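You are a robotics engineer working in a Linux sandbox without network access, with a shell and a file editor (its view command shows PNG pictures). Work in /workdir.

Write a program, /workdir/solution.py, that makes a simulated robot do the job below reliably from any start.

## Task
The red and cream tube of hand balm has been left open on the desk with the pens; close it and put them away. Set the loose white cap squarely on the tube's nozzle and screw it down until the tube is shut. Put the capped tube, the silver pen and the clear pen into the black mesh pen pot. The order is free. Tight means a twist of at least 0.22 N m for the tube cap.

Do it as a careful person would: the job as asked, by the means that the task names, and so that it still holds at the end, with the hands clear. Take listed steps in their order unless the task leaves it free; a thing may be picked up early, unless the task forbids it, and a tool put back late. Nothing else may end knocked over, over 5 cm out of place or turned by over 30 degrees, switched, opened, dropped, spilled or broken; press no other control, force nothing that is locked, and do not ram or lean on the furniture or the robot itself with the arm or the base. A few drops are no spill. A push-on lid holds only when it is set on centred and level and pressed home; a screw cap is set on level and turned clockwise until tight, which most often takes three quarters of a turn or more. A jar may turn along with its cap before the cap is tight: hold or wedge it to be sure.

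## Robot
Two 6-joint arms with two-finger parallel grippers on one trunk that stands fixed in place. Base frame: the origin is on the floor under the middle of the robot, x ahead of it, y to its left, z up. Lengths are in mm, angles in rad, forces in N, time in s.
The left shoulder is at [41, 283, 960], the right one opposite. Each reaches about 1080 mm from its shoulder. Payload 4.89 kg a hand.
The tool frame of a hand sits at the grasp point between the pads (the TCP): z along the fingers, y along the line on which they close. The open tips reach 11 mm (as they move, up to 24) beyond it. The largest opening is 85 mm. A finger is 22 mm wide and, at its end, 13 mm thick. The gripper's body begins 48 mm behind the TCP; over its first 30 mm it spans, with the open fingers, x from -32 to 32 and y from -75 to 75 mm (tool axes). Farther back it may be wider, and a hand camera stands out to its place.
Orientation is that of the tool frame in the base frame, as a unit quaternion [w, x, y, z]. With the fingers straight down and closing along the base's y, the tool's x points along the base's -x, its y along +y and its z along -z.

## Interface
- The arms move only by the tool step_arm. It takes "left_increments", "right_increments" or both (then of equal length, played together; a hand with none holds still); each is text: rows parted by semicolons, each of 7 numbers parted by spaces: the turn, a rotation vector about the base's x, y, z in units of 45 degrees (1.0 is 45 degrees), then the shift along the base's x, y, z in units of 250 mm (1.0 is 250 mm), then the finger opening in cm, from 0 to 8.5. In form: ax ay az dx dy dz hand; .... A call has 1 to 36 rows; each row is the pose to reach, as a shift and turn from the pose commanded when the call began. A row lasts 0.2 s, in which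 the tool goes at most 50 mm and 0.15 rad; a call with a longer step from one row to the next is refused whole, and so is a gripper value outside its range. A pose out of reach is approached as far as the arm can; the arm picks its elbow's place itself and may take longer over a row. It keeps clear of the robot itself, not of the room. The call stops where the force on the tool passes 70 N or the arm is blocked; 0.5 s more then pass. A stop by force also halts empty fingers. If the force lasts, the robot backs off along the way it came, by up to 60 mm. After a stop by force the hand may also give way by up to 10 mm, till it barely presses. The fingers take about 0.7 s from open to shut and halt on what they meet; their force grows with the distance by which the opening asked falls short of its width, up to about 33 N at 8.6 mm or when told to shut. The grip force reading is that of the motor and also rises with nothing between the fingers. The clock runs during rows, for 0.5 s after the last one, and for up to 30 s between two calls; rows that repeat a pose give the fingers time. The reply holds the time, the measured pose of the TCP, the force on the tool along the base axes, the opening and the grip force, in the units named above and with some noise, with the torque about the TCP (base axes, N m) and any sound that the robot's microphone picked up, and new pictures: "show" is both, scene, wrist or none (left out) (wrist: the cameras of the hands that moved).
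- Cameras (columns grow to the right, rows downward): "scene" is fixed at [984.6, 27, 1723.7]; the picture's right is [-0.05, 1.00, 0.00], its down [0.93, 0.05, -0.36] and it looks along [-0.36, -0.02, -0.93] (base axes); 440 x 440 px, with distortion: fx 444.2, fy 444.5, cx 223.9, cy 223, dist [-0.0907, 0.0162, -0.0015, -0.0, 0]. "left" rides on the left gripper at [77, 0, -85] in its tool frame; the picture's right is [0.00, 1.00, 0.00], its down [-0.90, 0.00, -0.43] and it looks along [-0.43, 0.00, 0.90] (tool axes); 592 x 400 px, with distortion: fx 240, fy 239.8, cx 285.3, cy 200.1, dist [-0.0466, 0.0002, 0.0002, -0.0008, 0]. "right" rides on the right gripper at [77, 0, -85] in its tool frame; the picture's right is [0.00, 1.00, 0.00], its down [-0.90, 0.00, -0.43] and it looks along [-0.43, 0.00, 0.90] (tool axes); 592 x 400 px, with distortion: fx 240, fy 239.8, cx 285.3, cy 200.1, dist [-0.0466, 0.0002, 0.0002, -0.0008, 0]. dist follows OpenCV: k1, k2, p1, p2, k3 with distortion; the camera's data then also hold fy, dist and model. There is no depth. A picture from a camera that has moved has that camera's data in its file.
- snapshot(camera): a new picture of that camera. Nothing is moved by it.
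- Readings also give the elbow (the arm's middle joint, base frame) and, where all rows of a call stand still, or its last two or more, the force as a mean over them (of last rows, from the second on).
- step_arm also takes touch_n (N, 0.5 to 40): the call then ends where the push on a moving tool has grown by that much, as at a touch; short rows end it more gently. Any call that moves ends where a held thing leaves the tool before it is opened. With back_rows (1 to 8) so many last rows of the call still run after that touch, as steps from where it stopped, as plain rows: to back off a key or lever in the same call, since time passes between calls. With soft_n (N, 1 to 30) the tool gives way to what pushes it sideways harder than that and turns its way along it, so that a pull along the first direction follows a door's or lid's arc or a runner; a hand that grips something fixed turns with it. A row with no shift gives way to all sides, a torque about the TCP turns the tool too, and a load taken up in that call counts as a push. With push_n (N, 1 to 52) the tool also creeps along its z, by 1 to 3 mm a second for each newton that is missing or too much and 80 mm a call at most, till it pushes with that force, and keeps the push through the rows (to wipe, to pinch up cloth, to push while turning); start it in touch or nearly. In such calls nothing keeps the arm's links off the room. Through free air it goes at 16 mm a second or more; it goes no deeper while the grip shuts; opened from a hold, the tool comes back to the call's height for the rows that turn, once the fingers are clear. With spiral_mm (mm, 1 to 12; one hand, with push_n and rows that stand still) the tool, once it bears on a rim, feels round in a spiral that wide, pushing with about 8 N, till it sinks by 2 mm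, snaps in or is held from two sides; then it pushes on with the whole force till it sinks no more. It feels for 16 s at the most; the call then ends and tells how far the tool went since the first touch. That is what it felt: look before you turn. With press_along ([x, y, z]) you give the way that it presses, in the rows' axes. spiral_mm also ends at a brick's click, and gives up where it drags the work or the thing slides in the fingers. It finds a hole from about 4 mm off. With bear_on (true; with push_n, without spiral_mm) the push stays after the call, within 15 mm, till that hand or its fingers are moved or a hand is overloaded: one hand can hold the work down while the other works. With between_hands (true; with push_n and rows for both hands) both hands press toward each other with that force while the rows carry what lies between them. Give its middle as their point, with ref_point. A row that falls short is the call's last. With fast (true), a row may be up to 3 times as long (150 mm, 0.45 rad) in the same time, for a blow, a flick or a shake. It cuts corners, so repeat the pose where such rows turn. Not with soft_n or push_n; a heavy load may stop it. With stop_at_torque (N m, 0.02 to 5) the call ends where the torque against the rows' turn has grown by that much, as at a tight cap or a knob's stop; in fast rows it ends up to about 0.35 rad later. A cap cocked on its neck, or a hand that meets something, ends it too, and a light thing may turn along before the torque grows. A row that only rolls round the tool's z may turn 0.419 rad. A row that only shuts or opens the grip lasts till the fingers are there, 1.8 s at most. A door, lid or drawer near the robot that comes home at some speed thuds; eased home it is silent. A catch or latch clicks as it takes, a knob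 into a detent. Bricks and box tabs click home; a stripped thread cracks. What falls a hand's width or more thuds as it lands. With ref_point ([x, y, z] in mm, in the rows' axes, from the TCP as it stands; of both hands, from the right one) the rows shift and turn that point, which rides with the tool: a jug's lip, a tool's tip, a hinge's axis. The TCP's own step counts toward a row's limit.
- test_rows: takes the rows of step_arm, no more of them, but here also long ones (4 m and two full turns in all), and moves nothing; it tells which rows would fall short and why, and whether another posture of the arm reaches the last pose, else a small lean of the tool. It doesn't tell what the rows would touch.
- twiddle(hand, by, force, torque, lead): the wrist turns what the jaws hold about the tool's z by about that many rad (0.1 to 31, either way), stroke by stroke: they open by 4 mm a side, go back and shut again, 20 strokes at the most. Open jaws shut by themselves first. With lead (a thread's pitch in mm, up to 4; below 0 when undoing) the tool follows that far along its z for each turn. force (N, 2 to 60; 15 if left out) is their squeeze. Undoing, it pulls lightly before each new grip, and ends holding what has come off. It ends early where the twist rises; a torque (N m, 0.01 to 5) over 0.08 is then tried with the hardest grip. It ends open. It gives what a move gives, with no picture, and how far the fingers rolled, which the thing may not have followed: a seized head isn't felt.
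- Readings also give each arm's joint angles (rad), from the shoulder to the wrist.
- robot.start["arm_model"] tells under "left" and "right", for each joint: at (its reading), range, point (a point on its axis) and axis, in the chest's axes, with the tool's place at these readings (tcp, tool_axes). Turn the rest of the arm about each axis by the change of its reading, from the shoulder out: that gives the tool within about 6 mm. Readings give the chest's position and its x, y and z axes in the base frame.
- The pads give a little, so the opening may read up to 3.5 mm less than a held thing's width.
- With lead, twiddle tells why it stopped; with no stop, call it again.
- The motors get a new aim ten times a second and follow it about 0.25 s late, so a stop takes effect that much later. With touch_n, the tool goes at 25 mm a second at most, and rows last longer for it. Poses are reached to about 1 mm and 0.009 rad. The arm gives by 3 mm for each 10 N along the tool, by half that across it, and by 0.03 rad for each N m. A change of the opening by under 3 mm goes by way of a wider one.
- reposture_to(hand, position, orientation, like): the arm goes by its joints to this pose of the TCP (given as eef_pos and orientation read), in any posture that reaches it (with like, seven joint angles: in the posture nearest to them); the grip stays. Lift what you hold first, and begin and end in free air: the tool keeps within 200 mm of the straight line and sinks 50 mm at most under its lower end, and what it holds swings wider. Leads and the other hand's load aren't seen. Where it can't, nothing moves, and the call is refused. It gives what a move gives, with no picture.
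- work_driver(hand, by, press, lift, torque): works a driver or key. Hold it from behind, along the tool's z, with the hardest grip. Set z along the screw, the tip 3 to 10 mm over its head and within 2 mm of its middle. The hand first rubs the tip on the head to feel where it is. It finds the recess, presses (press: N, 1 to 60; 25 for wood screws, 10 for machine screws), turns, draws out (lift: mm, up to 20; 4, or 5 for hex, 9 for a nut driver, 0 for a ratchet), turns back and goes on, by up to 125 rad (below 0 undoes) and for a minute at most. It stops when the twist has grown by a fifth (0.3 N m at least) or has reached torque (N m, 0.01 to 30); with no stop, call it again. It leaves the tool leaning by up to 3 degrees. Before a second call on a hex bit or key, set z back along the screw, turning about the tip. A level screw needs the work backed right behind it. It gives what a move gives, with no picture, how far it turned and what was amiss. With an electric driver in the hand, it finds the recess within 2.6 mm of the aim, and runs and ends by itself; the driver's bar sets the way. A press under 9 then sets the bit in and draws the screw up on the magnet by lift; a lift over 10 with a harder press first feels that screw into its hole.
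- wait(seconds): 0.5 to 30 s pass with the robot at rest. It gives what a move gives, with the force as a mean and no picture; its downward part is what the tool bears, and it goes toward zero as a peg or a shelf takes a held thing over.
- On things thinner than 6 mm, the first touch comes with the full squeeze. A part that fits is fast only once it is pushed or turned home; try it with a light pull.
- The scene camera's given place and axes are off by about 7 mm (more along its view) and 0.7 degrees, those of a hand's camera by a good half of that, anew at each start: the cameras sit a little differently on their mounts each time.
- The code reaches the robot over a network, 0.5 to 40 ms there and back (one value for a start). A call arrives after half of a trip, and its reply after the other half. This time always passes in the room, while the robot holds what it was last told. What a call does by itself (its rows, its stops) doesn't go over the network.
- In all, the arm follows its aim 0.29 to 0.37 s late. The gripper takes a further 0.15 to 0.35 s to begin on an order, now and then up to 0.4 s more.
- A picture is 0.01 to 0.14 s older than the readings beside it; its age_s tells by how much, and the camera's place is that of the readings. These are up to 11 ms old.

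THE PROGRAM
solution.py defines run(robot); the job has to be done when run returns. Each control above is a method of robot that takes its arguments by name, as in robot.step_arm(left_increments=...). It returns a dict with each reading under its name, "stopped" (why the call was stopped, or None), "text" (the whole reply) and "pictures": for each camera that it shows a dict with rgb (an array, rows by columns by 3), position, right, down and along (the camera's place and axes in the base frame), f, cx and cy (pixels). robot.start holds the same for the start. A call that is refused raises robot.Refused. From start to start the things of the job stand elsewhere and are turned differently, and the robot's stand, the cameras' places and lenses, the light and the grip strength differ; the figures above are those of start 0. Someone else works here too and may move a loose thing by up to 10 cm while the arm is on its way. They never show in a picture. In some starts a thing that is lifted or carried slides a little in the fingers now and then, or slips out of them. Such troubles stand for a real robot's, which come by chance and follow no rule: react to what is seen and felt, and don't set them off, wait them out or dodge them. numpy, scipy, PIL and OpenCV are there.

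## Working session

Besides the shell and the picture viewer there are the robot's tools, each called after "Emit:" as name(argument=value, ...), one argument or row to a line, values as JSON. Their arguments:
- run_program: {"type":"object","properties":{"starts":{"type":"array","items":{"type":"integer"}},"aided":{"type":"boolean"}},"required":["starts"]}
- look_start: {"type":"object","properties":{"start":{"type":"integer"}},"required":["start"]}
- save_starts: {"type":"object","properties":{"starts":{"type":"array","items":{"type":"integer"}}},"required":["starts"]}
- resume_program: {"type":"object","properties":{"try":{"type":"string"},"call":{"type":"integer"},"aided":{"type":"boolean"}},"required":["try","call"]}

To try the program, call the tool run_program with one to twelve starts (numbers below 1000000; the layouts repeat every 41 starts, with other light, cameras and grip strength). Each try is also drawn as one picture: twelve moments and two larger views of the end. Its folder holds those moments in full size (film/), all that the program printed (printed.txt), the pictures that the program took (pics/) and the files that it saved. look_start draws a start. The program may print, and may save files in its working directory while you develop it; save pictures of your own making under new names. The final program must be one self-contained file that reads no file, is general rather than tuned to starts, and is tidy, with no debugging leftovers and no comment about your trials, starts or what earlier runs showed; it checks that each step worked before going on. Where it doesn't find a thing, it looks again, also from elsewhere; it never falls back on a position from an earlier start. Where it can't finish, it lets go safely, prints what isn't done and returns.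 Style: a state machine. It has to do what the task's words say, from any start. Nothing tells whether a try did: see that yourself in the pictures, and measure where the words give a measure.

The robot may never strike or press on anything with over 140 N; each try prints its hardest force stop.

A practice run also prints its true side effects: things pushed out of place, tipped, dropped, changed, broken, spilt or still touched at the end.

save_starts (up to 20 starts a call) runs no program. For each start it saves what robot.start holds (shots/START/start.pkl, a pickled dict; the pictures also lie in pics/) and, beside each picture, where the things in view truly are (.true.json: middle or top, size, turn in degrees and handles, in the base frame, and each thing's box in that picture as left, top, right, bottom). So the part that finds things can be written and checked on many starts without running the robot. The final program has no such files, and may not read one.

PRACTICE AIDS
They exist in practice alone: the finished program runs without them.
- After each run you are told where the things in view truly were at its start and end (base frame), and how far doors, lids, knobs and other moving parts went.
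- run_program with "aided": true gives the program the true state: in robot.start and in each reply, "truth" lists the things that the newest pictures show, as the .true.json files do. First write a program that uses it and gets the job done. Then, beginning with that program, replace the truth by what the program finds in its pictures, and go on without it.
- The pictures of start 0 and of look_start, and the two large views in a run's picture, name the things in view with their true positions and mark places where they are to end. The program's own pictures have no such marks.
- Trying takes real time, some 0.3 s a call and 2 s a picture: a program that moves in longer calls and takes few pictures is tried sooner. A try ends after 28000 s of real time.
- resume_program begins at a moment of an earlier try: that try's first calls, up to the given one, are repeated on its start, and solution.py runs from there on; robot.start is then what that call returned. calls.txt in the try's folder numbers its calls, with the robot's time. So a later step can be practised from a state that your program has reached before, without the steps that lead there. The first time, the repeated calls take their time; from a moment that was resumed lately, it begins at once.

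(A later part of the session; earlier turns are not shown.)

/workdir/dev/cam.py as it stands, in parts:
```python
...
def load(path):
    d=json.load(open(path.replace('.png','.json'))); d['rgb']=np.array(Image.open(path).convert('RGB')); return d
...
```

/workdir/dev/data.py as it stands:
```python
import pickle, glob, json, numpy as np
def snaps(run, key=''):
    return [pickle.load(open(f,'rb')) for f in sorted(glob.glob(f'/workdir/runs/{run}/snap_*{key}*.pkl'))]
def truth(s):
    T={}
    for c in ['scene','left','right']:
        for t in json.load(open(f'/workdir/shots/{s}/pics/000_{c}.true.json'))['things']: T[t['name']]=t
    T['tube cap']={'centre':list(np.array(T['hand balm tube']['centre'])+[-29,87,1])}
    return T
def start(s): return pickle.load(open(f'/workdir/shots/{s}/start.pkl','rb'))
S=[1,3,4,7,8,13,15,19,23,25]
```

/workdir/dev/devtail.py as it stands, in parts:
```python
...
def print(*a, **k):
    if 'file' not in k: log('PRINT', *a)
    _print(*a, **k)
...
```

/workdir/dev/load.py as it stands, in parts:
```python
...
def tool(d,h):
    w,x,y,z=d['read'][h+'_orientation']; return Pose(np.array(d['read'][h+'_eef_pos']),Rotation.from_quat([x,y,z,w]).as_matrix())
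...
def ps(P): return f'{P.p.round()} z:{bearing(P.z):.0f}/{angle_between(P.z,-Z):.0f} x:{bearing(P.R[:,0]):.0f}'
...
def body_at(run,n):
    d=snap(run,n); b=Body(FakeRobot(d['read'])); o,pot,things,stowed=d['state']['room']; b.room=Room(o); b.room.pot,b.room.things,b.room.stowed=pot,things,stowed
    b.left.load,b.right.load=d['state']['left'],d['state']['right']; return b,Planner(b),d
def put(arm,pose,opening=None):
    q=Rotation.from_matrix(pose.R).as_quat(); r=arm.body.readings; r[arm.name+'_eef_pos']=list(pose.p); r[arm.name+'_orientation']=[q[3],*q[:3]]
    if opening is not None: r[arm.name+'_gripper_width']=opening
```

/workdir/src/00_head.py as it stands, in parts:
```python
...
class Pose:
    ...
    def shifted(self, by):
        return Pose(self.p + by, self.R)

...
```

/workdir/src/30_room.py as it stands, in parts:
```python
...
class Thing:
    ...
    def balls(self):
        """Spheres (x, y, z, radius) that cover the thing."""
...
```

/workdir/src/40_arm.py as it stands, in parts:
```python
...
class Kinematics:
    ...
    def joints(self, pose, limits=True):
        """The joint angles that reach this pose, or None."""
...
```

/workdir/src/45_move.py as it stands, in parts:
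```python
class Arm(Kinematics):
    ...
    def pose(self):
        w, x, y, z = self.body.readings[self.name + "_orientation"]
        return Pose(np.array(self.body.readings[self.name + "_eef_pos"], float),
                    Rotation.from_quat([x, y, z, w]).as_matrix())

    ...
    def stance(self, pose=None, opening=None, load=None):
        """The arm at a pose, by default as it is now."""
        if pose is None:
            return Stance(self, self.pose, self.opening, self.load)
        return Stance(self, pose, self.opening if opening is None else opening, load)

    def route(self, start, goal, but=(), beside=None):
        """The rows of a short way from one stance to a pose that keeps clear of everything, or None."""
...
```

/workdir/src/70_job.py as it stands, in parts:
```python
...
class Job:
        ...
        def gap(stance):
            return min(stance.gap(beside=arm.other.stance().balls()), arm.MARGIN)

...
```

```bash
cd /workdir; cat src/50_find.py src/55_fit.py
```

```text
# ---------------------------------------------------------------------------------------------------- finding

class Map:
    """A square of a picture, laid flat at some height and seen from above; rows run along x, columns along y."""

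    def __init__(self, view, centre, half, step):
        self.step = step
        span = np.arange(-round(half / step), round(half / step) + 1) * step
        self.points = grid(np.array(centre, float), X, Y, span, span)
        self.rgb, self.seen = view.sample(self.points)

    def mean(self, values, along, across):
        """The mean over boxes of this size, which lie along the columns."""
        return cv2.blur(values, (self.cells(along), self.cells(across)))

    def filled(self, values):
        """The values, with their median where the room isn't seen."""
        return np.where(self.seen, values, np.median(values[self.seen]) if self.seen.any() else 0).astype(np.float32)

    def cells(self, length):
        return 2 * int(length / self.step / 2) + 1

    def ahead(self, values, along=0.0, across=0.0):
        return np.roll(values, (-round(across / self.step), -round(along / self.step)), (0, 1))

    def disc(self, diameter):
        return cv2.getStructuringElement(cv2.MORPH_ELLIPSE, (self.cells(diameter),) * 2)

    def peaks(self, score, least):
        """The places where the score has a peak of at least this height, the highest first."""
        found = (score == ndimage.maximum_filter(score, self.cells(14))) & (score > least)
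        return self.points[found][np.argsort(-score[found])]

    def sweep(self, layers, allowed, response, yaws):
        """The best score, place and bearing of a pattern that `response` looks for along the columns."""
        size, best = self.seen.shape, (-np.inf, None, None)
        stack = np.dstack([allowed, *layers]).astype(np.float32)
        for yaw in yaws:
            warp = cv2.getRotationMatrix2D(((size[0] - 1) / 2,) * 2, 90 - yaw, 1)
            inside, *turned_layers = cv2.split(cv2.warpAffine(stack, warp, size))
            score = np.where(inside > 0.5, response(*turned_layers), -np.inf)
            row, column = np.unravel_index(score.argmax(), size)
            if score[row, column] > best[0]:
                v, u = cv2.invertAffineTransform(warp) @ [column, row, 1]
                best = (float(score[row, column]), self.points[0, 0] + self.step * np.array([u, v, 0]), yaw)
        return best


def find_desk(views, height):
    """The desk's origin: the shift of the furniture model that best explains where bare wood is seen."""
    step, votes = 3.0, 0.0
    points = grid(np.array([0, 0, height]), X, Y, np.arange(450, 1250, step), np.arange(-650, 650, step))
    for view in views:
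        rgb, seen = view.sample(points)
        colour = greyness(rgb)
        wood = np.percentile(colour[seen & (np.abs(points[..., 1]) < 200) & (points[..., 0] > 750)], 30)
        votes = votes + seen * np.clip((wood + 0.3 - colour) / 0.15, -1, 1)
    model = grid(Z, X, Y, np.arange(-60, 400, step), np.arange(-450, 450, step))
    bare = (model[..., 0] > 0) & (Room.box_distances(model, Room.FURNITURE[Room.FLAT]).min(-1) > 0)
    match = cv2.matchTemplate(np.float32(votes), np.float32(2.0 * bare - 1), cv2.TM_CCORR)
    row, column = np.unravel_index(match.argmax(), match.shape)
    return points[row, column] - model[0, 0] * [1, 1, 0]


def best_of(things, least):
    return max((thing for thing in things if thing.score > least), key=lambda thing: thing.score, default=None)


def on_desk(room, top):
    """The places of a map where a loose thing can lie: on the bare desk or on the mouse pad."""
    local = top.points - room.origin
    return top.seen & (local[..., 0] > 0) & (local[..., 0] < 420) & (room.from_clutter(top.points, 5) > 4) \
        & (local[..., 1] > -380) & (local[..., 1] < 550)


def apart(top, known, gap):
    """The places of a map that are this far from the known things."""
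    free = np.ones(top.seen.shape, np.uint8)
    for thing in known:
        for *point, radius in thing.balls():
            row, column = np.round((point - top.points[0, 0])[:2] / top.step).astype(int)
            cv2.circle(free, (int(column), int(row)), round((radius + gap) / top.step), 0, -1)
    return free > 0


def spot_tube(view, room, centre, half, step):
    """The lying tube, by its red band between two cream ones, and whether it has its cap on."""
    top = Map(view, np.r_[centre[:2], room.desk + 12], half, step)

    def response(light, red):
        front, middle, rear = (top.ahead(top.mean(light, size, 14), at) for at, size in ((28, 20), (0, 22), (-24, 10)))
        beside = np.maximum(*(top.ahead(top.mean(light, 20, 6), 28, side) for side in (-19, 19)))
        band, seam = top.mean(red, 22, 16), top.ahead(top.mean(red, 6, 22), -38)
        cream = np.maximum(*(top.ahead(top.mean(red, 10, 14), at) for at in (28, -24)))
        return np.minimum.reduce([front - middle, rear - middle, 1.5 * (band - cream)]) \
            + 0.3 * np.minimum(front - beside, 1) + 0.5 * np.minimum(seam - cream, 1)

    score, place, yaw = top.sweep([lightness(top.rgb), crimson(top.rgb)], on_desk(room, top), response,
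                                  range(0, 360, 8))
    if score < 0.6:
        return None
    tube = fit_on_desk(lying("tube", place, yaw, room.desk), [view])
    if measure_rim(tube, [view]):
        tube = fit_on_desk(replace(tube, capped=True), [view])
    return tube if tube.score > 0.5 else None


def whiteness(view, cap):
    """How much lighter than its surroundings the lightest part of the cap is, less any tint."""
    rings = np.array([circle(cap.p, view.pose.R, radius, 16) for radius in (3, 6, 9, 11, 19, 21)])
    rgb = view.sample(rings)[0]
    inside = rgb[:4].reshape(-1, 3)
    lightest = inside[np.argsort(lightness(inside))[-12:]].mean(0)
    return lightness(lightest) - np.median(lightness(rgb[4:])) - 2 * np.ptp(log_colours(lightest))


def spot_cap(view, room, centre, half, step, known):
    """The cap: a white patch or ring of its size and outline that isn't part of a known thing."""
    top = Map(view, np.r_[centre[:2], room.desk + 11], half, step)
    white = top.filled(np.log(top.rgb.min(-1) + 8) + greyness(top.rgb))
    patch = cv2.morphologyEx(white, cv2.MORPH_OPEN, top.disc(13))
    score = cv2.GaussianBlur(patch - cv2.morphologyEx(patch, cv2.MORPH_OPEN, top.disc(44)), (0, 0), 5 / step)
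    for place in top.peaks(score * (on_desk(room, top) & apart(top, known, 7)), 0.3)[:6]:
        cap = fit_on_desk(standing("cap", place, room.desk), [view])
        if whiteness(view, cap) > 0.4:
            cap = cap if cap.score > 0.9 else fit_cap(cap, [view], room.desk)
            if cap.score > 0.72:
                return cap
    return None


def pen_colour(rgb):
    """How much a colour differs from the wood's as a pen's does: greyer, and often lighter."""
    return greyness(rgb) + 0.25 * lightness(rgb)


def spot_pens(view, room, centre, half, step, known):
    """Pens, as straight grey ridges with wood on both sides; which end is which is left open.

    A faint or partly hidden ridge only counts while a pen is unaccounted for.
    """
    top = Map(view, np.r_[centre[:2], room.desk + PEN_RADIUS], half, step)
    colour, allowed, pens = pen_colour(top.rgb), on_desk(room, top), []

    def response(colour, usable):
        line = top.mean(colour, 6, 5)
        ridge = line - np.maximum(top.ahead(line, 0, -9), top.ahead(line, 0, 9))
        return top.mean(np.clip(ridge, -0.1, 0.45) * usable, 130, 0)

    listed = len(room.find("pen"))
    for count in range(listed, 2):
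        usable = allowed & apart(top, [*known, *pens], 3)
        score, place, yaw = top.sweep([colour, usable], allowed, response, range(0, 180, 4))
        if score < (0.17 if count + sum(thing.kind == "pen" for thing in room.stowed) < 2 else 0.33):
            break
        pens.append(lying("pen", place, yaw, room.desk, length=PEN_LENGTH, score=score))
    return pens


def spot_things(view, room, centre, half):
    """The loose things in a picture that the room doesn't list yet."""
    found = [] if room.find("tube") else [spot_tube(view, room, centre, half, 2.5)]
    known = room.things + room.phantoms + [thing for thing in found if thing]
    if not any(thing.capped or thing.kind == "cap" for thing in known + room.stowed if thing not in room.phantoms):
        found.append(spot_cap(view, room, centre, half, 2.0, known))
    found = [thing for thing in found if thing]
    return found + spot_pens(view, room, centre, half, 2.5, known + found)


def spot_pot(view, room, centre, half, step):
    """The pot: of the places with a grey floor under a grey ring, the one where its outline fits best."""
    floor, rim = (Map(view, np.r_[centre[:2], room.desk + h], half, step) for h in (POT_FLOOR, POT_HEIGHT))
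    radius = np.hypot(*np.mgrid[-50:50.1:step, -50:50.1:step])
    score = 0.0
    for top, inner, outer in ((floor, (0, 37), (43, 49)), (rim, (37, 41), (43, 48))):
        inside, outside = (np.float32((radius >= a) & (radius <= b)) for a, b in (inner, outer))
        score = score + cv2.filter2D(top.filled(greyness(top.rgb)), -1, inside / inside.sum() - outside / outside.sum())
    score = score * (room.from_clutter(floor.points) > 30) * (room.from_edge(floor.points) > 10)
    pots = [standing("pot", place, room.desk) for place in floor.peaks(score, 0.2)[:5]] + [room.pot]
    return best_of([fit_on_desk(fit_on_desk(pot, [view]), [view]) for pot in pots if pot], 0.55)


# ---------------------------------------------------------------------------------------------------- measuring
#
# An outline is a list of (points, outward, colour): points in the thing's own axes that should lie on an edge in the
# picture, the way out across that edge, and a measure of colour that falls that way.

STRIP = 0.5


def pale(rgb):
    return (rgb[..., 1] + rgb[..., 2]) / 2


def rosy(rgb):
    return rgb[..., 0] + rgb[..., 2] - 2 * rgb[..., 1]


def grey(rgb):
    return 1.5 * (rgb[..., 2] - rgb[..., 0])


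def flanks(eye, along, section):
    """Where the sight from the eye grazes a body at these places on its z axis, and the way out there.

    section(along) gives the half axes of the body's elliptic section.
    """
    (width, depth), (next_width, next_depth) = section(along), section(along + 1)
    u, v, level = eye[0] / width, eye[1] / depth, np.ones((2, len(along)))
    for _ in range(5):
        angles = np.arctan2(v, u) + [[-1], [1]] * np.arccos(np.clip(level / np.hypot(u, v), -0.99, 0.99))
        c, s = np.cos(angles), np.sin(angles)
        taper = c * c * (next_width / width - 1) + s * s * (next_depth / depth - 1)
        level = (level + 1 + (eye[2] - along) * taper) / 2
    points = np.stack([width * c, depth * s, np.broadcast_to(along, c.shape)], -1).reshape(-1, 3)
    return points, unit(np.stack([c / width, s / depth, 0 * c], -1).reshape(-1, 3))


def end_edge(eye, height, radius, facing, count=28):
    """The part of a cylinder's end that is seen against the background; facing is 1 for its top, -1 for its foot."""
    outward = circle(np.zeros(3), np.eye(3), 1.0, count)
    points = radius * outward + height * Z
    shown = (((eye - points) * outward).sum(1) > 0) != (facing * (eye[2] - height) > 0)
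    return points[shown], outward[shown] + facing * Z


def cylinder_outline(eye, low, high, radius, colour, count=28):
    sides = flanks(eye, np.linspace(low + 1.5, high - 1.5, 5), lambda _: (radius, radius))
    ends = end_edge(eye, low, radius, -1, count), end_edge(eye, high, radius, 1, count)
    return [(*edge, colour) for edge in (sides, *ends)]


def tube_outline(eye, capped):
    tail, (first, second, third), shoulder = TUBE_TAIL, TUBE_BANDS, TUBE_SHOULDER
    edges = []
    for low, high, colour in ((first, second, pale), (second, third, rosy), (third, shoulder, pale)):
        edges.append((*flanks(eye, np.arange(low + 2.5, high - 1, 3), tube_section), colour))
    for along, way in ((first, -1), (second, 1), (third, -1), (TUBE_LINE, 1)):
        width, depth = tube_section(along)
        outward = circle(np.zeros(3), np.eye(3), 1.0, 24)
        points = outward * [width, depth, 0] + along * Z
        shown = (unit(eye - points) * unit(outward / [width, depth, 1])).sum(1) > 0.45
        edges.append((points[shown], np.tile(way * Z, (shown.sum(), 1)), pale))
    if capped:
        return edges
    points, outward = end_edge(eye, shoulder, 11.5, 1, 20)
    beside = np.abs(points @ cross(Z, unit(eye * [1, 1, 0]))) > NOZZLE_RADIUS + 1.5
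    edges.append((points[beside], outward[beside], pale))
    if abs(unit(eye - NOZZLE_TOP * Z)[2]) < 0.65:
        edges += cylinder_outline(eye, NOZZLE_FOOT + 1, NOZZLE_TOP, NOZZLE_RADIUS, pale, 12)[::2]
    return edges


def outline(thing, eye):
    eye = thing.pose.inverse().apply(eye)
    if thing.kind == "tube":
        return tube_outline(eye, thing.capped)
    if thing.kind == "cap":
        return cylinder_outline(eye, -CAP_HEIGHT / 2, CAP_HEIGHT / 2, CAP_RADIUS, pale)
    return cylinder_outline(eye, 0.0, POT_HEIGHT, POT_RADIUS, grey, 60)


def seek_edges(thing, view, reach, aloft):
    """For each point of the outline that is in view: its normal in the picture, the edge found along that normal
    within reach (mm), the pixel's size there, and how clear the edge is (0 to 1).

    A thing aloft has an unknown background, which may be lighter than the thing or darker.
    """
    found = []
    for local, outward, colour in outline(thing, view.pose.p):
        if not len(local):
            continue
        points, outward = thing.pose.apply(local), outward @ thing.pose.R.T
        sight = points - view.pose.p
        along = np.cross(np.cross(thing.axis, local @ thing.pose.R.T), sight)
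        flank = np.abs(outward @ thing.axis) < 1e-6
        across = np.where(flank[:, None], outward, along * np.sign((along * outward).sum(1))[:, None])
        pixels, size = view.project(points), np.linalg.norm(sight, axis=1) / view.K[0, 0]
        normals = unit(view.project(points + 0.1 * unit(across)) - pixels)
        offsets = np.arange(-1, 1.001, 1 / 16) * (reach / size.mean() + 2)
        step = offsets[1] - offsets[0]
        rgb, seen = view.colours(pixels[:, None] + offsets[:, None] * normals[:, None], view.depth(points)[:, None])
        fall = -ndimage.gaussian_filter1d(colour(rgb), 0.7 / step, axis=1, order=1, mode="nearest") / step
        if aloft:
            fall = np.maximum(fall, -0.5 * fall)
        best = np.argmax((fall * (1 - 0.4 * (offsets / offsets[-1]) ** 2))[:, 1:-1], 1) + 1
        before, peak, after = (fall[np.arange(len(best)), best + k] for k in (-1, 0, 1))
        offset = offsets[best] + step * np.clip(0.5 * (before - after) / np.minimum(before + after - 2 * peak, -1e-6), -1, 1)
        clear = np.clip((peak - 1.5) / 5, 0, 1)
        found.append(np.column_stack([local, normals, pixels + offset[:, None] * normals, size, clear])[seen[:, 16]])
    found = np.vstack(found)
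    return found[:, :3], found[:, 3:5], found[:, 5:7], found[:, 7], found[:, 8]


def fit_outline(thing, views, axes, spread, aloft=False):
    """Move the thing until its outline lies on the edges in the views.

    `spread` tells how far it may be off: shifts along the given axes and turns about them, through its middle.
    The score of the result is the share of its outline that lies on clear edges.
    """
    pivot, steps = Pose(thing.p, axes), np.diag(spread)[np.flatnonzero(spread)]
    local, x, ones = pivot.inverse() @ thing.pose, np.zeros(len(steps)), np.eye(len(steps))
    for reach in (6.0, 3.0, 1.5, 1.2):
        edges = [seek_edges(thing, view, reach, aloft) for view in views]
        sizes, clear = (np.concatenate([edge[k] for edge in edges]) for k in (3, 4))
        if len(clear) < 8:
            return replace(thing, score=0.0)

        def gaps(x):
            pose = pivot.nudged(x @ steps) @ local
            return sizes * np.concatenate([((view.project(pose.apply(points)) - found) * normals).sum(1)
                                           for view, (points, normals, found, _, _) in zip(views, edges)])

        first, change = gaps(x), 0 * x
        slopes = np.column_stack([(gaps(x + 0.01 * one) - first) / 0.01 for one in ones])
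        for _ in range(8):                  # least squares, weighted anew each time against stray edges
            weights = clear ** 2 / np.hypot(1, clear * (first + slopes @ change) * 4 / reach)
            pull = 1 / np.hypot(1, (x + change) * 4 / reach)
            change = -np.linalg.solve(slopes.T * weights @ slopes + np.diag(pull), slopes.T * weights @ first + pull * x)
        x = x + change
        thing = thing.moved(pivot.nudged(x @ steps) @ local)
    return replace(thing, score=float(np.mean(clear * (np.abs(gaps(x)) < 1.0 + 0.4 * sizes))))


def fit_on_desk(thing, views):
    """As fit_outline, for a thing that can only shift on the desk and turn on it."""
    return fit_outline(thing, views, np.eye(3), [10, 10, 0, 0, 0, 10 * thing.lies])


def measure_rim(tube, views, aloft=False):
    """Where the rim of the cap is on the tube's axis, or None if the tube has no cap on."""
    cap = fit_outline(cap_on(tube), views, tube.pose.R, [1.5, 1.5 * aloft, 3, 0, 0, 0], aloft)
    log("rim", rim_height(cap, tube), cap.score, tube.pose.inverse().apply(cap.p)) if aloft else 0  #DEV
    return rim_height(cap, tube) if cap.score > 0.5 and rim_height(cap, tube) > TUBE_SHOULDER else None


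def fit_cap(cap, views, desk):
    """The cap, standing or on its side, whichever fits best. Which end is open is left undecided."""
    ways = [standing("cap", cap.p, desk)] + [lying("cap", cap.p, yaw, desk) for yaw in range(0, 180, 30)]
    return fit_on_desk(max((fit_on_desk(way, views) for way in ways), key=lambda way: way.score), views)


def face_cap(cap, views):
    """The cap, turned end for end if need be, or None if no end is in view. Its mouth is a rim round a darker inside."""
    votes = []
    for view, facing in itertools.product(views, (1, -1)):
        eye, level = cap.pose.inverse().apply(view.pose.p), facing * CAP_HEIGHT / 2
        slant = facing * unit(eye - level * Z)[2]
        if slant > 0.3:
            rim = (end_edge(eye, level, 1.0, facing)[0] * [1, 1, 0])[None] * np.linspace(10, 12, 9)[:, None, None]
            inside = np.array([circle(np.zeros(3), np.eye(3), radius, 24) for radius in (3, 5, 7, 8)])
            rim, inside = (lightness(view.sample(cap.pose.apply(points + level * Z))[0]) for points in (rim, inside))
            hollow = np.median(rim.max(0)) - np.percentile(inside, 25)
            face_cap.debug.append((facing, round(slant, 2), round(hollow, 2)))  #DEV
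            votes.append(facing * slant * np.clip(0.17 - hollow, -0.17, 0.17))
    return cap.moved(cap.pose.nudged([0, 0, 0, 180 * (sum(votes) < 0), 0, 0])) if votes else None
face_cap.debug = []  #DEV


def pen_strip(pen, view, side):
    """The picture along a pen's line in cells of STRIP mm, with the places along it and across it."""
    along, across = np.arange(-125, 125.01, STRIP), np.arange(-side, side + 0.01, STRIP)
    return *view.sample(grid(pen.p, pen.pose.R[:, 0], pen.axis, across, along)), along, across


def fit_pen_line(pen, view, desk, side):
    """Shift the pen by up to `side` and turn it a little onto the ridge in the picture.

    The score of the result is the share of its visible length that lies on a ridge.
    """
    rgb, seen, along, across = pen_strip(pen, view, side + 18)
    line, flank = cv2.blur(pen_colour(rgb), (7, 15)), round(9 / STRIP)
    ridge = np.maximum(line - np.maximum(np.roll(line, flank, 0), np.roll(line, -flank, 0)), -0.1) * seen
    trials = np.array(list(itertools.product(np.arange(-side, side + 0.1, 0.5), np.linspace(-side, side, 25) / 100)))
    columns = np.flatnonzero(np.abs(along) < pen.length / 2 - 10)
    rows = np.round((trials[:, :1] + trials[:, 1:] * along[columns] - across[0]) / STRIP).astype(int)
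    best = np.argmax(ridge[rows, columns].mean(1) - 0.05 * np.abs(trials[:, 1]))
    shown = seen[rows[best], columns]
    score = (ridge[rows[best], columns][shown] > 0.12).mean() if shown.sum() * STRIP > 20 else 0.0
    offset, slope = trials[best][:, None] * pen.pose.R[:, 0]
    return lying("pen", pen.p + offset, bearing(pen.axis + slope), desk, length=pen.length, score=score)


def measure_pen(pen, view, desk):
    """A pen's line and both its ends from close by, or None. Its button is at the end with the black clip."""
    pen = fit_pen_line(fit_pen_line(pen, view, desk, 9.0), view, desk, 3.0)
    rgb, seen, along, across = pen_strip(pen, view, 12.0)
    colour, seen = pen_colour(rgb), seen[np.abs(across) < 5].all(0)
    ridge = colour[np.abs(across) < 1.6].mean(0) - np.minimum(colour[across < -8].mean(0), colour[across > 8].mean(0))
    level = max(np.median(ridge[np.abs(along) < 50]), 0.05)
    total = np.r_[0, np.cumsum(np.clip(ridge / level - 0.45, -0.45, 0.45) * seen)]
    runs = [(total[n:] - total[:-n], n) for n in range(round(138 / STRIP), round(166 / STRIP))]
    gains, count = max(runs, key=lambda run: run[0].max())
    first = int(gains.argmax())
    if pen.score < 0.75 or not np.pad(seen, 8)[first:first + count + 16].all():
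        return None
    value = cv2.blur(np.log(rgb.max(-1) + 8), (15, 1))
    shade = cv2.morphologyEx(value, cv2.MORPH_BLACKHAT, np.ones((13, 1))) - 0.5 * value
    shade = shade[np.abs(across) < 5.6, first:first + count].max(0)
    clip = slice(round(14 / STRIP), round(42 / STRIP))
    way = 1 if shade[::-1][clip].mean() > shade[clip].mean() else -1
    measure_pen.debug = (rgb[:, max(first - 20, 0):first + count + 20], shade[::-1][clip].mean() - shade[clip].mean())  #DEV
    return lying("pen", pen.at(along[first:first + count].mean()), bearing(way * pen.axis), desk,
                 length=count * STRIP, score=pen.score)
```

```bash
cd /workdir; cat build.sh dev/devtail.py dev/load.py dev/lg.sh dev/exp1.py dev/ed.py; ls dev
```

```text
#!/bin/bash
# ./build.sh dev [experiment] | final
cd /workdir
if [ "$1" = final ]; then cat src/[0-9]*.py | grep -v '#DEV' > solution.py; else cat src/[0-9]*.py dev/devtail.py ${2:+dev/$2.py} > solution.py; fi
python3 -c "import ast;ast.parse(open('/workdir/solution.py').read())" && wc -l solution.py


# ------------------------------------------------------------------ development hooks
import pickle
np.set_printoptions(suppress=True, precision=1, linewidth=200)
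_B = [None]
def _fmt(a):
    if isinstance(a, Thing): return f"<{a.kind} {np.round(a.p, 1)} ax {bearing(a.axis):.0f}/{angle_between(a.axis, Z):.0f} s {a.score:.2f}{f' L{a.length:.0f}' if a.length else ''}>"
    if isinstance(a, Pose): return f"({np.round(a.p, 1)} z {bearing(a.z):.0f}/{angle_between(a.z, -Z):.0f} x {bearing(a.R[:, 0]):.0f})"
    if isinstance(a, float): return f"{a:.2f}"
    return str(a)
def log(*a):
    b = _B[0]
    with open('log.txt', 'a') as f: print(f"[{getattr(b, 'n', 0)} {b.readings.get('t', 0):.0f}s]", *map(_fmt, a), file=f)
def truth(body):
    T = {t['name']: t for t in body.readings.get('truth') or []}
    return ' '.join(f"{k}:{T[k]['centre']}t{T[k].get('tilt')}" for k in ('hand balm tube', 'tube cap') if k in T)
_init, _call, _view = Body.__init__, Body.call, Body.view
def _init2(self, robot):
    _init(self, robot); self.n = 0; _B[0] = self
def _call2(self, control, **kw):
    self.n += 1
    r = _call(self, control, **kw); self.reply = r
    extra = [l for l in r.get('text', '').split('\n') if l.startswith(('sound', 'heard')) or 'sound' in l]
    if extra or (r.get('stopped') and 'touch_n' not in kw): log('  call', control, r.get('stopped'), extra)
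    return r
def _view2(self, camera):
    v = _view(self, camera)
    st = dict(room=None if self.room is None else (self.room.origin, self.room.pot and vars(self.room.pot), [vars(t) for t in self.room.things], [vars(t) for t in self.room.stowed]), left=self.left.load and vars(self.left.load), right=self.right.load and vars(self.right.load))
    def plain(x):
        if isinstance(x, Pose): return ('Pose', x.p, x.R)
        if isinstance(x, dict): return {k: plain(v) for k, v in x.items()}
        if isinstance(x, (list, tuple)): return [plain(v) for v in x]
        return x
    pickle.dump(dict(pic=self.reply['pictures'][camera], cam=camera, mount=self.mounts[camera], read={k: v for k, v in self.readings.items() if k != 'pictures'}, truth=self.reply.get('truth'), state=plain(st)), open(f'snap_{self.n:03d}_{camera}.pkl', 'wb'))
    return v
Body.__init__, Body.call, Body.view = _init2, _call2, _view2
_print = print
def print(*a, **k):
    if 'file' not in k: log('PRINT', *a)
    _print(*a, **k)
_run = run
def run(robot):
    try: _run(robot)
    except SystemExit: pass
import glob,time,sys
for f in sorted(glob.glob('/workdir/src/[0-9]*.py')): exec(compile(open(f).read(),f,'exec'))
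from data import *
from PIL import Image
np.set_printoptions(suppress=True,precision=2,linewidth=170)
cal=pickle.load(open('/workdir/dev/cal.pkl','rb'))
def true_room(s):
    T=truth(s); c=T['hand balm tube']['centre']; room=Room([c[0]-149,c[1]-143,752.5])
    room.pot=standing('pot',T['pen pot']['centre'],752.5)
    room.things=[lying('tube',c,-91,752.5),standing('cap',T['tube cap']['centre'],752.5)]+[lying('pen',T[n]['centre'],T[n]['yaw'],752.5,length=L) for n,L in (('silver pen',147),('clear pen',159))]
    return room
def tool(d,h):
    w,x,y,z=d['read'][h+'_orientation']; return Pose(np.array(d['read'][h+'_eef_pos']),Rotation.from_quat([x,y,z,w]).as_matrix())
KIN={'left':Kinematics(1),'right':Kinematics(-1)}
def mask(v,read):
    for h,k in KIN.items():
        T=tool({'read':read},h); w=read[h+'_gripper_width']
        v.hide([T.apply(list(itertools.product(*zip(a,b)))) for a,b in hand_boxes(w)],k.link_balls(k.joints(T,limits=False)))
    return v
def view(d,mount=np.zeros(6)): return mask(View(d['pic'],mount),d['read'])
def show(im,name='a'): Image.fromarray(np.clip(im,0,255).astype(np.uint8)).save(f'/workdir/pics/{name}.png')
def tile(ims,cols):
    ims=list(ims); h=max(i.shape[0] for i in ims); w=max(i.shape[1] for i in ims)
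    W=np.zeros((h*((len(ims)+cols-1)//cols),w*cols,3))
    for k,i in enumerate(ims): W[k//cols*h:k//cols*h+i.shape[0],k%cols*w:k%cols*w+i.shape[1]]=i
    return W
class FakeRobot:
    Refused=RuntimeError
    def __init__(s,st): s.start=st
def fake_body(s):
    b=Body(FakeRobot(start(s))); b.room=true_room(s)
    for a in (b.left,b.right): b.readings[a.name+'_eef_pos']=list(a.home.p)
    return b
def ps(P): return f'{P.p.round()} z:{bearing(P.z):.0f}/{angle_between(P.z,-Z):.0f} x:{bearing(P.R[:,0]):.0f}'
def unplain(x):
    if isinstance(x,(list,tuple)) and len(x)==3 and isinstance(x[0],str) and x[0]=='Pose': return Pose(x[1],x[2])
    if isinstance(x,dict) and 'kind' in x: return Thing(**{k:unplain(v) for k,v in x.items()})
    if isinstance(x,dict): return {k:unplain(v) for k,v in x.items()}
    if isinstance(x,(list,tuple)): return [unplain(v) for v in x]
    return x
def snap(run,n):
    d=pickle.load(open(glob.glob(f'/workdir/runs/{run}/snap_{n:03d}_*.pkl')[0],'rb')); d['state']=unplain(d['state']); d['view']=view(d,d['mount'])
    for h in ('left','right'):
        l=d['state'][h]; d[h]=l and l.moved(tool(d,h)@l.pose)
    return d
def crop(v,c,half=45,scale=4,things=(),cols=((0,255,0),(255,0,255),(0,255,255))):
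    c=v.project(c); im=cv2.warpAffine(np.clip(v.rgb*(0.9+0.4*(v.cover>5000)[...,None]),0,255),np.array([[scale,0,(half-c[0])*scale],[0,scale,(half-c[1])*scale]]),(int(2*half*scale),)*2,flags=cv2.INTER_CUBIC)
    for th,col in zip(things,cols):
      for pts,_,_ in outline(th,v.pose.p):
        for q in (v.project(th.pose.apply(pts))-c+half)*scale if len(pts) else []: cv2.circle(im,(int(round(q[0])),int(round(q[1]))),1,col,-1)
    return im
def body_at(run,n):
    d=snap(run,n); b=Body(FakeRobot(d['read'])); o,pot,things,stowed=d['state']['room']; b.room=Room(o); b.room.pot,b.room.things,b.room.stowed=pot,things,stowed
    b.left.load,b.right.load=d['state']['left'],d['state']['right']; return b,Planner(b),d
def put(arm,pose,opening=None):
    q=Rotation.from_matrix(pose.R).as_quat(); r=arm.body.readings; r[arm.name+'_eef_pos']=list(pose.p); r[arm.name+'_orientation']=[q[3],*q[:3]]
    if opening is not None: r[arm.name+'_gripper_width']=opening
#!/bin/bash
# lg.sh run from to : compact log
awk -v a=${2:-0} -v b=${3:-9999} '{n=substr($1,2)+0; if(n>=a&&n<=b)print}' /workdir/runs/$1/log.txt | grep -v 'STATE' | sed 's/hand balm //g; s/  */ /g; s/\[ /[/g; s/\.0\b//g' | cut -c1-${4:-200}
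def _exp(self):
    room, P = self.room, self.planner
    for step in range(4):
        cap = room.find('cap')[0]
        if not cap.lies:
            new = standing('cap', cap.p, room.desk, -Z); room.update(cap, new); cap = new
        plan = P.shifting(cap, lambda c: any(P.righting_grasps(c)), True)
        log('EXP', step, cap, plan and plan[0].pose, plan and plan[1].pose)
        if not plan: break
        try:
            self.pick(plan[0], cap); self.set_down(plan[1])
        except Setback as e:
            log('SETBACK', e); self.back_off(); self.send_home(); self.body.view('scene'); break
        cap = room.find('cap')[0]
        for way in (-Z, unit([1, 1, -1.4]), unit([1, -1, -1.4])):
            st = next(P.lookouts(cap.p, 170, [cap.p], way)); self.clear_for(st.arm); st.arm.go(st.pose); self.body.view(st.arm.name)
            log('VIEW', cap, truth(self.body))
        self.send_home(); self.body.view('scene')
Job.choose = _exp
def sub(path, old, new):
    path='/workdir/src/'+path; s=open(path).read()
    assert s.count(old)==1, (path, old, s.count(old))
    open(path,'w').write(s.replace(old,new))
def between(path, a, b, new):
    """replace from the start of a up to (not including) b"""
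    path='/workdir/src/'+path; s=open(path).read()
    assert s.count(a)==1, (path, a, s.count(a))
    i=s.index(a); j=s.index(b,i+len(a)) if b else len(s)
    open(path,'w').write(s[:i]+new+s[j:])
base.py
cal.pkl
cam.py
data.py
devtail.py
e1.py
e2.py
e3.py
e4.py
e5.py
e6.py
e7.py
e8.py
ed.py
exp1.py
lg.sh
lib1.py
load.py
mont.py
rep.py
t1.py
t10.py
t11.py
t12.py
t13.py
t14.py
t15.py
t16.py
t17.py
t18.py
t19.py
t2.py
t20.py
t21.py
t22.py
t23.py
t24.py
t25.py
t26.py
t27.py
t28.py
t29.py
t3.py
t30.py
t31.py
t32.py
t33.py
t34.py
t35.py
t36.py
t37.py
t38.py
t4.py
t5.py
t6.py
t7.py
t8.py
t9.py
```

```bash
cd /workdir/dev; ./lg.sh 019_start2 240 330 170 | tail -50; ls ../runs/019_start2 | head -20; cat rep.py
```

```text
[240 496s] touch [0.3 0.2 -0.4]
[244 501s] grip 24.00
[250 513s] tube in hand <tube [-15. -0.2 16.3] ax -0/84 s 0.84> ([-20.7 -0.4 17.6] z -0/98 x -90) 0.83
[254 519s] cap in hand <cap [0.5 -0.7 17.3] ax 3/180 s 1.00> ([0.9 -0.7 17.2] z 2/0 x -120) 0.90
[257 523s] pre 56.69 tube:[838, 89, 815]t17 tube cap:[832, 71, 876]t18
[258 526s] set True 49.42 tube:[839, 89, 814]t17 tube cap:[833, 72, 869]t17 [-0.1, -0.2, 0.5]
[260 554s] call twiddle the twist at the wrist rose to the torque asked for []
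[260 554s] twiddle the twist at the wrist rose to the torque asked for 5.66 4 26.90 tube:[839, 89, 814]t18 tube cap:[834, 73, 865]t18
[263 558s] tube in hand <tube [-20.7 -0.4 17.6] ax -0/82 s 0.83> ([-20.6 -0.5 17.2] z 1/98 x -89) 0.82
[263 558s] rim 45.52 0.96 [-0.3 0.2 53. ]
[267 567s] grip 24.00
[271 576s] grip 16.40
[273 588s] call twiddle the twist at the wrist rose to the torque asked for []
[273 588s] twiddle the twist at the wrist rose to the torque asked for 0.14 2 15.30 tube:[839, 91, 836]t17 tube cap:[834, 76, 887]t17
[277 594s] grip 24.00
[280 602s] stow right ([778.2 -152. 881. ] z 20/12 x -70) 103.00
[281 605s] call step_arm stopped in row 11 (right hand): the held thing left the tool; the commanded pose is now the measured one ['heard: thud']
[281 605s] PRINT Setback: the right hand was stopped: stopped in row 11 (right hand): the held thing left the tool; the commanded pose is now the measured one.
[286 615s] seen <pot [801. -146.9 753.3] ax 0/0 s 0.73> <tube [849. -93. 759.6] ax -21/82 s 0.90> <pen [999.6 -32. 757.8] ax 36/90 s 0.45 L153> <pen [931.7 -66.3 757.8] a
[286 615s] nudge left ([787.6 -110.2 853.2] z 0/0 x 20) [-36. -8.4 0. ]
[291 625s] pot <pot [801. -146.9 753.3] ax 0/0 s 0.73> <pot [801.2 -146.5 753.3] ax 0/0 s 0.70> [0.58, 0.84, 0]
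[293 630s] pinch 5.10
[301 647s] seen <pot [763.2 -154.3 753.3] ax 0/0 s 0.77> <tube [849. -93. 759.6] ax -20/82 s 0.93> <pen [999.6 -32. 757.8] ax 36/90 s 0.45 L153> <pen [931.7 -66.3 757.8] 
[301 647s] shift right ([867.9 -100.1 776.1] z 160/12 x 160) ([866.3 -64.3 776.1] z 135/12 x 135)
[304 657s] again <tube [849. -93. 759.6] ax -20/82 s 0.93> <tube [849.6 -92.4 759.6] ax -20/82 s 0.92>
[310 666s] touch [0.2 0.2 -0.4]
[314 672s] grip 27.50
[315 674s] call step_arm stopped in row 7 (right hand): the held thing left the tool; the commanded pose is now the measured one []
[315 674s] PRINT Setback: the right hand was stopped: stopped in row 7 (right hand): the held thing left the tool; the commanded pose is now the measured one.
[318 679s] PRINT Setback: the right hand has no clear way.
[321 685s] PRINT Setback: the right hand has no clear way.
[324 690s] PRINT Setback: the right hand has no clear way.
[327 696s] PRINT Setback: the right hand has no clear way.
[330 702s] PRINT Setback: the right hand has no clear way.
calls.txt
film
film.png
log.txt
pics
printed.txt
snap_001_scene.pkl
snap_005_left.pkl
snap_007_left.pkl
snap_010_left.pkl
snap_012_left.pkl
snap_014_left.pkl
snap_017_right.pkl
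snap_019_right.pkl
snap_022_right.pkl
snap_024_right.pkl
snap_026_right.pkl
snap_028_scene.pkl
snap_029_scene.pkl
snap_031_left.pkl
# truth against belief for every snap of a run
from load import *
NAMES={'hand balm tube':'tube','tube cap':'cap','silver pen':'silver','clear pen':'clear','pen pot':'pot'}
def report(run,lo=0,hi=9999):
    last={}
    for f in sorted(glob.glob(f'/workdir/runs/{run}/snap_*.pkl')):
        n=int(f.split('snap_')[1][:3]); d=pickle.load(open(f,'rb')); st=unplain(d['state']); out=[]
        for t in d['truth'] or []:
            k=NAMES.get(t['name'])
            if not k: continue
            c=np.array(t['centre']); held=False
            for h in ('left','right'):
                l=st[h]
                if l and l.kind==('pen' if k in('silver','clear') else k):
                    q=tool(d,h).inverse().apply(c)
                    if np.linalg.norm(q-l.p)<45:
                        w=l.moved(tool(d,h)@l.pose); held=True
                        out.append(f'{k} in {h} err{(q-l.p).round(1)} tilt {t["tilt"]}/{angle_between(w.axis,Z):.0f}')
            if not held and (k not in last or np.linalg.norm(last[k]-c)>2.5): out.append(f'{k}@{c.astype(int)}y{t["yaw"]:.0f}t{t["tilt"]}')
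            last[k]=c
        if out and lo<=n<=hi: print(n,d['cam'][0],'; '.join(out))
if __name__=='__main__': report(sys.argv[1],*map(int,sys.argv[2:]))
```

```bash
cd /workdir/dev; sed -n 310,325p ../runs/019_start2/calls.txt | cut -c1-200; cat > t39.py <<'E'
from load import *
b,P,d=body_at('019_start2',304)
room=b.room; room.things=[t for t in room.things if t.kind!='tube']
r=b.right
print(ps(r.pose), ps(b.left.pose))
for dz in (-15,0,20,45,90,110):
    p=r.pose.shifted(dz*Z); put(r,Pose(p.p,p.R),50)
    st=r.stance(); q=r.joints(p,limits=False)
    print(dz,st.gap(beside=b.left.stance().balls()),q, r.route(st,r.home) is not None)
    put(r,p.shifted(-dz*Z))
E
python3 t39.py
```

```text
310 666.2 s step_arm
311 667.5 s step_arm
312 668.8 s step_arm
313 670.0 s step_arm
314 671.9 s step_arm
315 674.2 s step_arm
316 675.7 s wait
317 677.3 s step_arm
318 679.0 s step_arm
319 681.3 s wait
320 683.0 s step_arm
321 684.6 s step_arm
322 687.0 s wait
323 688.9 s step_arm
324 690.4 s step_arm
325 692.7 s wait
[ 868. -101.  822.] z:160/12 x:159 [ 480.  330. 1080.] z:27/0 x:-180
-15 20.12862756990243 [0.19 1.28 0.35 1.44 1.46 0.54] True
0 28.98012273137678 [0.19 1.27 0.32 1.41 1.46 0.54] True
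20 30.9651532062683 [0.19 1.28 0.26 1.36 1.46 0.54] True
45 39.5052797909688 [0.19 1.3  0.15 1.27 1.46 0.54] True
90 -inf [0.19 1.32 0.   1.14 1.46 0.54] True
110 -inf [0.19 1.29 0.   1.11 1.46 0.54] True
```

View /workdir/runs/019_start2/film.png

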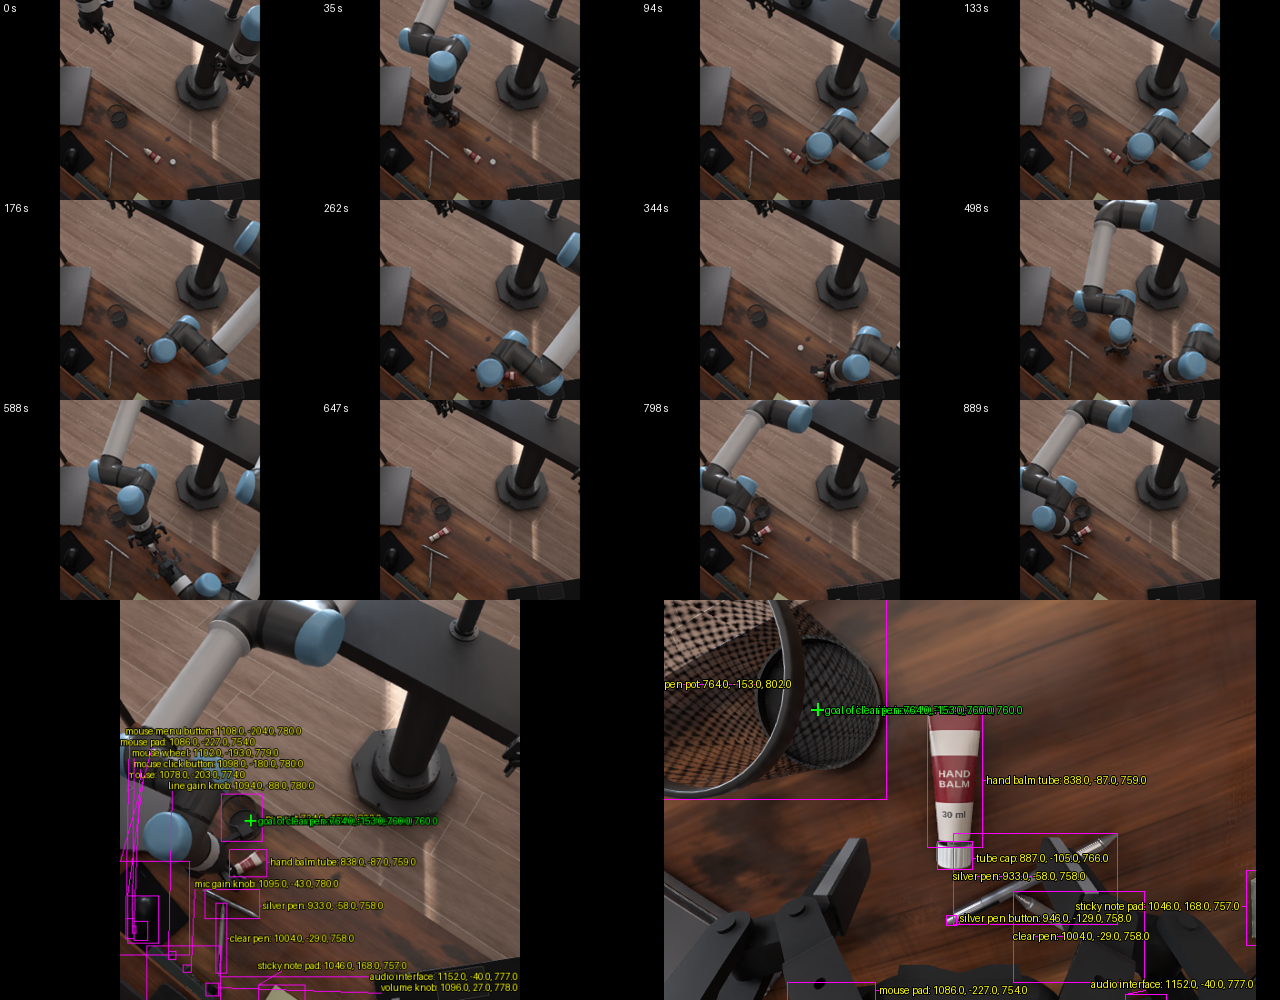

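```bash
cd /workdir/dev; cat > t39.py <<'E'
from load import *
b,P,d=body_at('019_start2',304)
room=b.room; room.things=[t for t in room.things if t.kind!='tube']
r=b.right; p0=r.pose
print(room.stowed, [ (t.kind,t.p) for t in room.things])
for dz in (-10,0,5):
  for op in (24,38,50,66,85):
    put(r,p0.shifted(dz*Z+[0.6,0.6,0]),op)
    st=r.stance()
    rt=r.route(st,r.home)
    print(dz,op,round(st.gap(beside=b.left.stance().balls()),1), rt and len(rt), round(r.stance(r.home).gap(),1))
E
python3 t39.py; tail -5 ../runs/019_start2/printed.txt
```

```text
[] [('pen', array([999.57, -31.99, 757.81])), ('pen', array([931.67, -66.31, 757.81]))]
-10 24 23.2 26 334.8
-10 38 23.2 26 333.6
-10 50 23.2 26 333.4
-10 66 23.2 26 334.3
-10 85 23.2 24 336.5
0 24 30.4 None 334.8
0 38 30.4 None 333.6
0 50 29.6 None 333.4
0 66 27.7 None 334.3
0 85 27.0 None 336.5
5 24 34.0 24 334.8
5 38 31.8 25 333.6
5 50 29.6 None 333.4
5 66 27.7 None 334.3
5 85 27.6 None 336.5
Setback: the right hand has no clear way.
Setback: the right hand has no clear way.
Setback: the right hand has no clear way.
Setback: the right hand has no clear way.
Not done: a pen is still on the desk; a pen is still on the desk; a tube was not found and is not known to be in the pot; a cap was not found and is not known to be in the pot.
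```

```bash
cd /workdir/dev; cat t17.py; cat data.py; cat > t40.py <<'E'
from load import *
NAMES={'hand balm tube':'tube','tube cap':'cap','silver pen':'silver','clear pen':'clear','pen pot':'pot'}
for run in sorted(glob.glob('/workdir/runs/01[1-9]*')):
    last={}; touched=set(); out=[]
    for f in sorted(glob.glob(run+'/snap_*.pkl')):
        n=int(f.split('snap_')[1][:3]); d=pickle.load(open(f,'rb'))
        for t in d.get('truth') or []:
            k=NAMES.get(t['name'])
            if not k: continue
            c=np.array(t['centre'])
            if k in last and k not in touched and np.linalg.norm(last[k][0]-c)>6: out.append(f'{k}@{n} {last[k][0][:2].astype(int)}->{(c-last[k][0])[:2].astype(int)} dyaw{t["yaw"]-last[k][1]:.0f}')
            last[k]=(c,t['yaw'])
        for k,(c,_) in last.items():
            if k!='pot' and any(np.linalg.norm(tool(d,h).p-c)<100 for h in('left','right')): touched.add(k)
    if last: print(run.split('/')[-1],'; '.join(out))
E
python3 t40.py
```

```text
from load import *
for s in map(int,sys.argv[1:]):
    b=fake_body(s); P=Planner(b); room=b.room; tube,cap,*pens=room.things; t=time.time()
    g=P.tube_grasp(tube); msg=[f'{s}: tube {P.approachable(g,tube)}']
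    if not P.cap_grasps(cap):
        r=P.shifting(cap,P.cap_grasps)
        cap2=r[1].load.moved(r[1].pose@r[1].load.pose); room.things[1]=cap2; cap=cap2; msg.append(f'cap {r[0].arm.name} -> {(cap2.p-room.origin)[:2]}')
    room.things=room.things[1:]; c=P.capping(cap,g.load); msg.append(f'wait {(c[0].pose.p-c[2].pose.p)[:2]} cap {cap.p[:2]}'); c=c[2:]
    msg.append(f'station {ps(c[0].pose)} ({time.time()-t:.0f}s)'); t=time.time()
    tb=g.load.moved(c[0].pose@g.load.pose); tb.capped=True; H=P.over_nozzle(tb,c[0].pose,51); load=tb.moved(H.inverse()@tb.pose); room.things=pens
    r=P.stowing(b.right,load); msg.append(f'stow {ps(r[0].pose)} {r[1]}'); room.stowed.append(load.moved(r[0].pose@load.pose))
    for pen in pens:
        t=time.time(); lk=next(P.lookouts(pen.p,230,pen.at([-85,0,85])),None); g=P.pen_grasp(pen); m='look '+(f'{lk.arm.name} {angle_between(lk.pose.R@unit([-.17,0,1]),-Z):.0f}' if lk else 'NONE')
        if not g:
            r=P.shifting(pen,P.pen_grasp)
            if not r: msg.append(m+' NO SHIFT'); continue
            p2=r[1].load.moved(r[1].pose@r[1].load.pose); room.things=[p2 if t_ is pen else t_ for t_ in room.things]; m+=f' shift {r[0].arm.name} {flat_distance(p2.p,pen.p):.0f}mm {angle_between(p2.axis,pen.axis):.0f}deg'; pen=p2; g=P.pen_grasp(pen)
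        r=P.stowing(g.arm,g.load); room.things=[t_ for t_ in room.things if t_ is not pen]; room.stowed.append(g.load.moved(r[0].pose@g.load.pose))
        msg.append(f'\n    {m} take {g.arm.name} tilt {angle_between(g.pose.z,-Z):.0f} stow {ps(r[0].pose)} lean {bearing(room.stowed[-1].axis):.0f} {r[1]} ({time.time()-t:.0f}s)')
    print(' '.join(msg),flush=True)
import pickle, glob, json, numpy as np
def snaps(run, key=''):
    return [pickle.load(open(f,'rb')) for f in sorted(glob.glob(f'/workdir/runs/{run}/snap_*{key}*.pkl'))]
def truth(s):
    T={}
    for c in ['scene','left','right']:
        for t in json.load(open(f'/workdir/shots/{s}/pics/000_{c}.true.json'))['things']: T[t['name']]=t
    T['tube cap']={'centre':list(np.array(T['hand balm tube']['centre'])+[-29,87,1])}
    return T
def start(s): return pickle.load(open(f'/workdir/shots/{s}/start.pkl','rb'))
S=[1,3,4,7,8,13,15,19,23,25]Traceback (most recent call last):
  File "/workdir/dev/t40.py", line 6, in <module>
    n=int(f.split('snap_')[1][:3]); d=pickle.load(open(f,'rb'))
ValueError: invalid literal for int() with base 10: '01_'
```

```bash
cd /workdir/dev; sed -i "s/int(f.split('snap_')\[1\]\[:3\])/int(f.split('snap_')[1].split('_')[0])/" t40.py; python3 t40.py; ls ../shots | tr '\n' ' '
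```

```text
011_start0 
012_start1 
012_start13 
012_start15 
012_start19 
012_start23 
012_start25 
012_start3 
012_start4 
012_start7 
012_start8 
013_start0 
014_start1 
014_start16 
014_start25 pot@190 [916 -81]->[  1 -28] dyaw-1; pot@270 [ 917 -109]->[-34 -15] dyaw-3
014_start4 
016_start2 
016_start3 
016_start66 
016_start7 
016_start8 
016_start9 
017_start0 
017_start1 
017_start16 
017_start9 
018_start0 
018_start1 
018_start27 
018_start50 
019_start2 silver@286 [920 -58]->[13  0] dyaw10; pot@301 [ 801 -146]->[-37  -7] dyaw-1
019_start3 
019_start66 pot@119 [916 -81]->[  2 -28] dyaw0
019_start8 
0 1 10 11 12 13 14 15 16 17 18 19 2 20 21 22 23 24 25 26 27 28 29 3 4 5 6 7 8 9 
```

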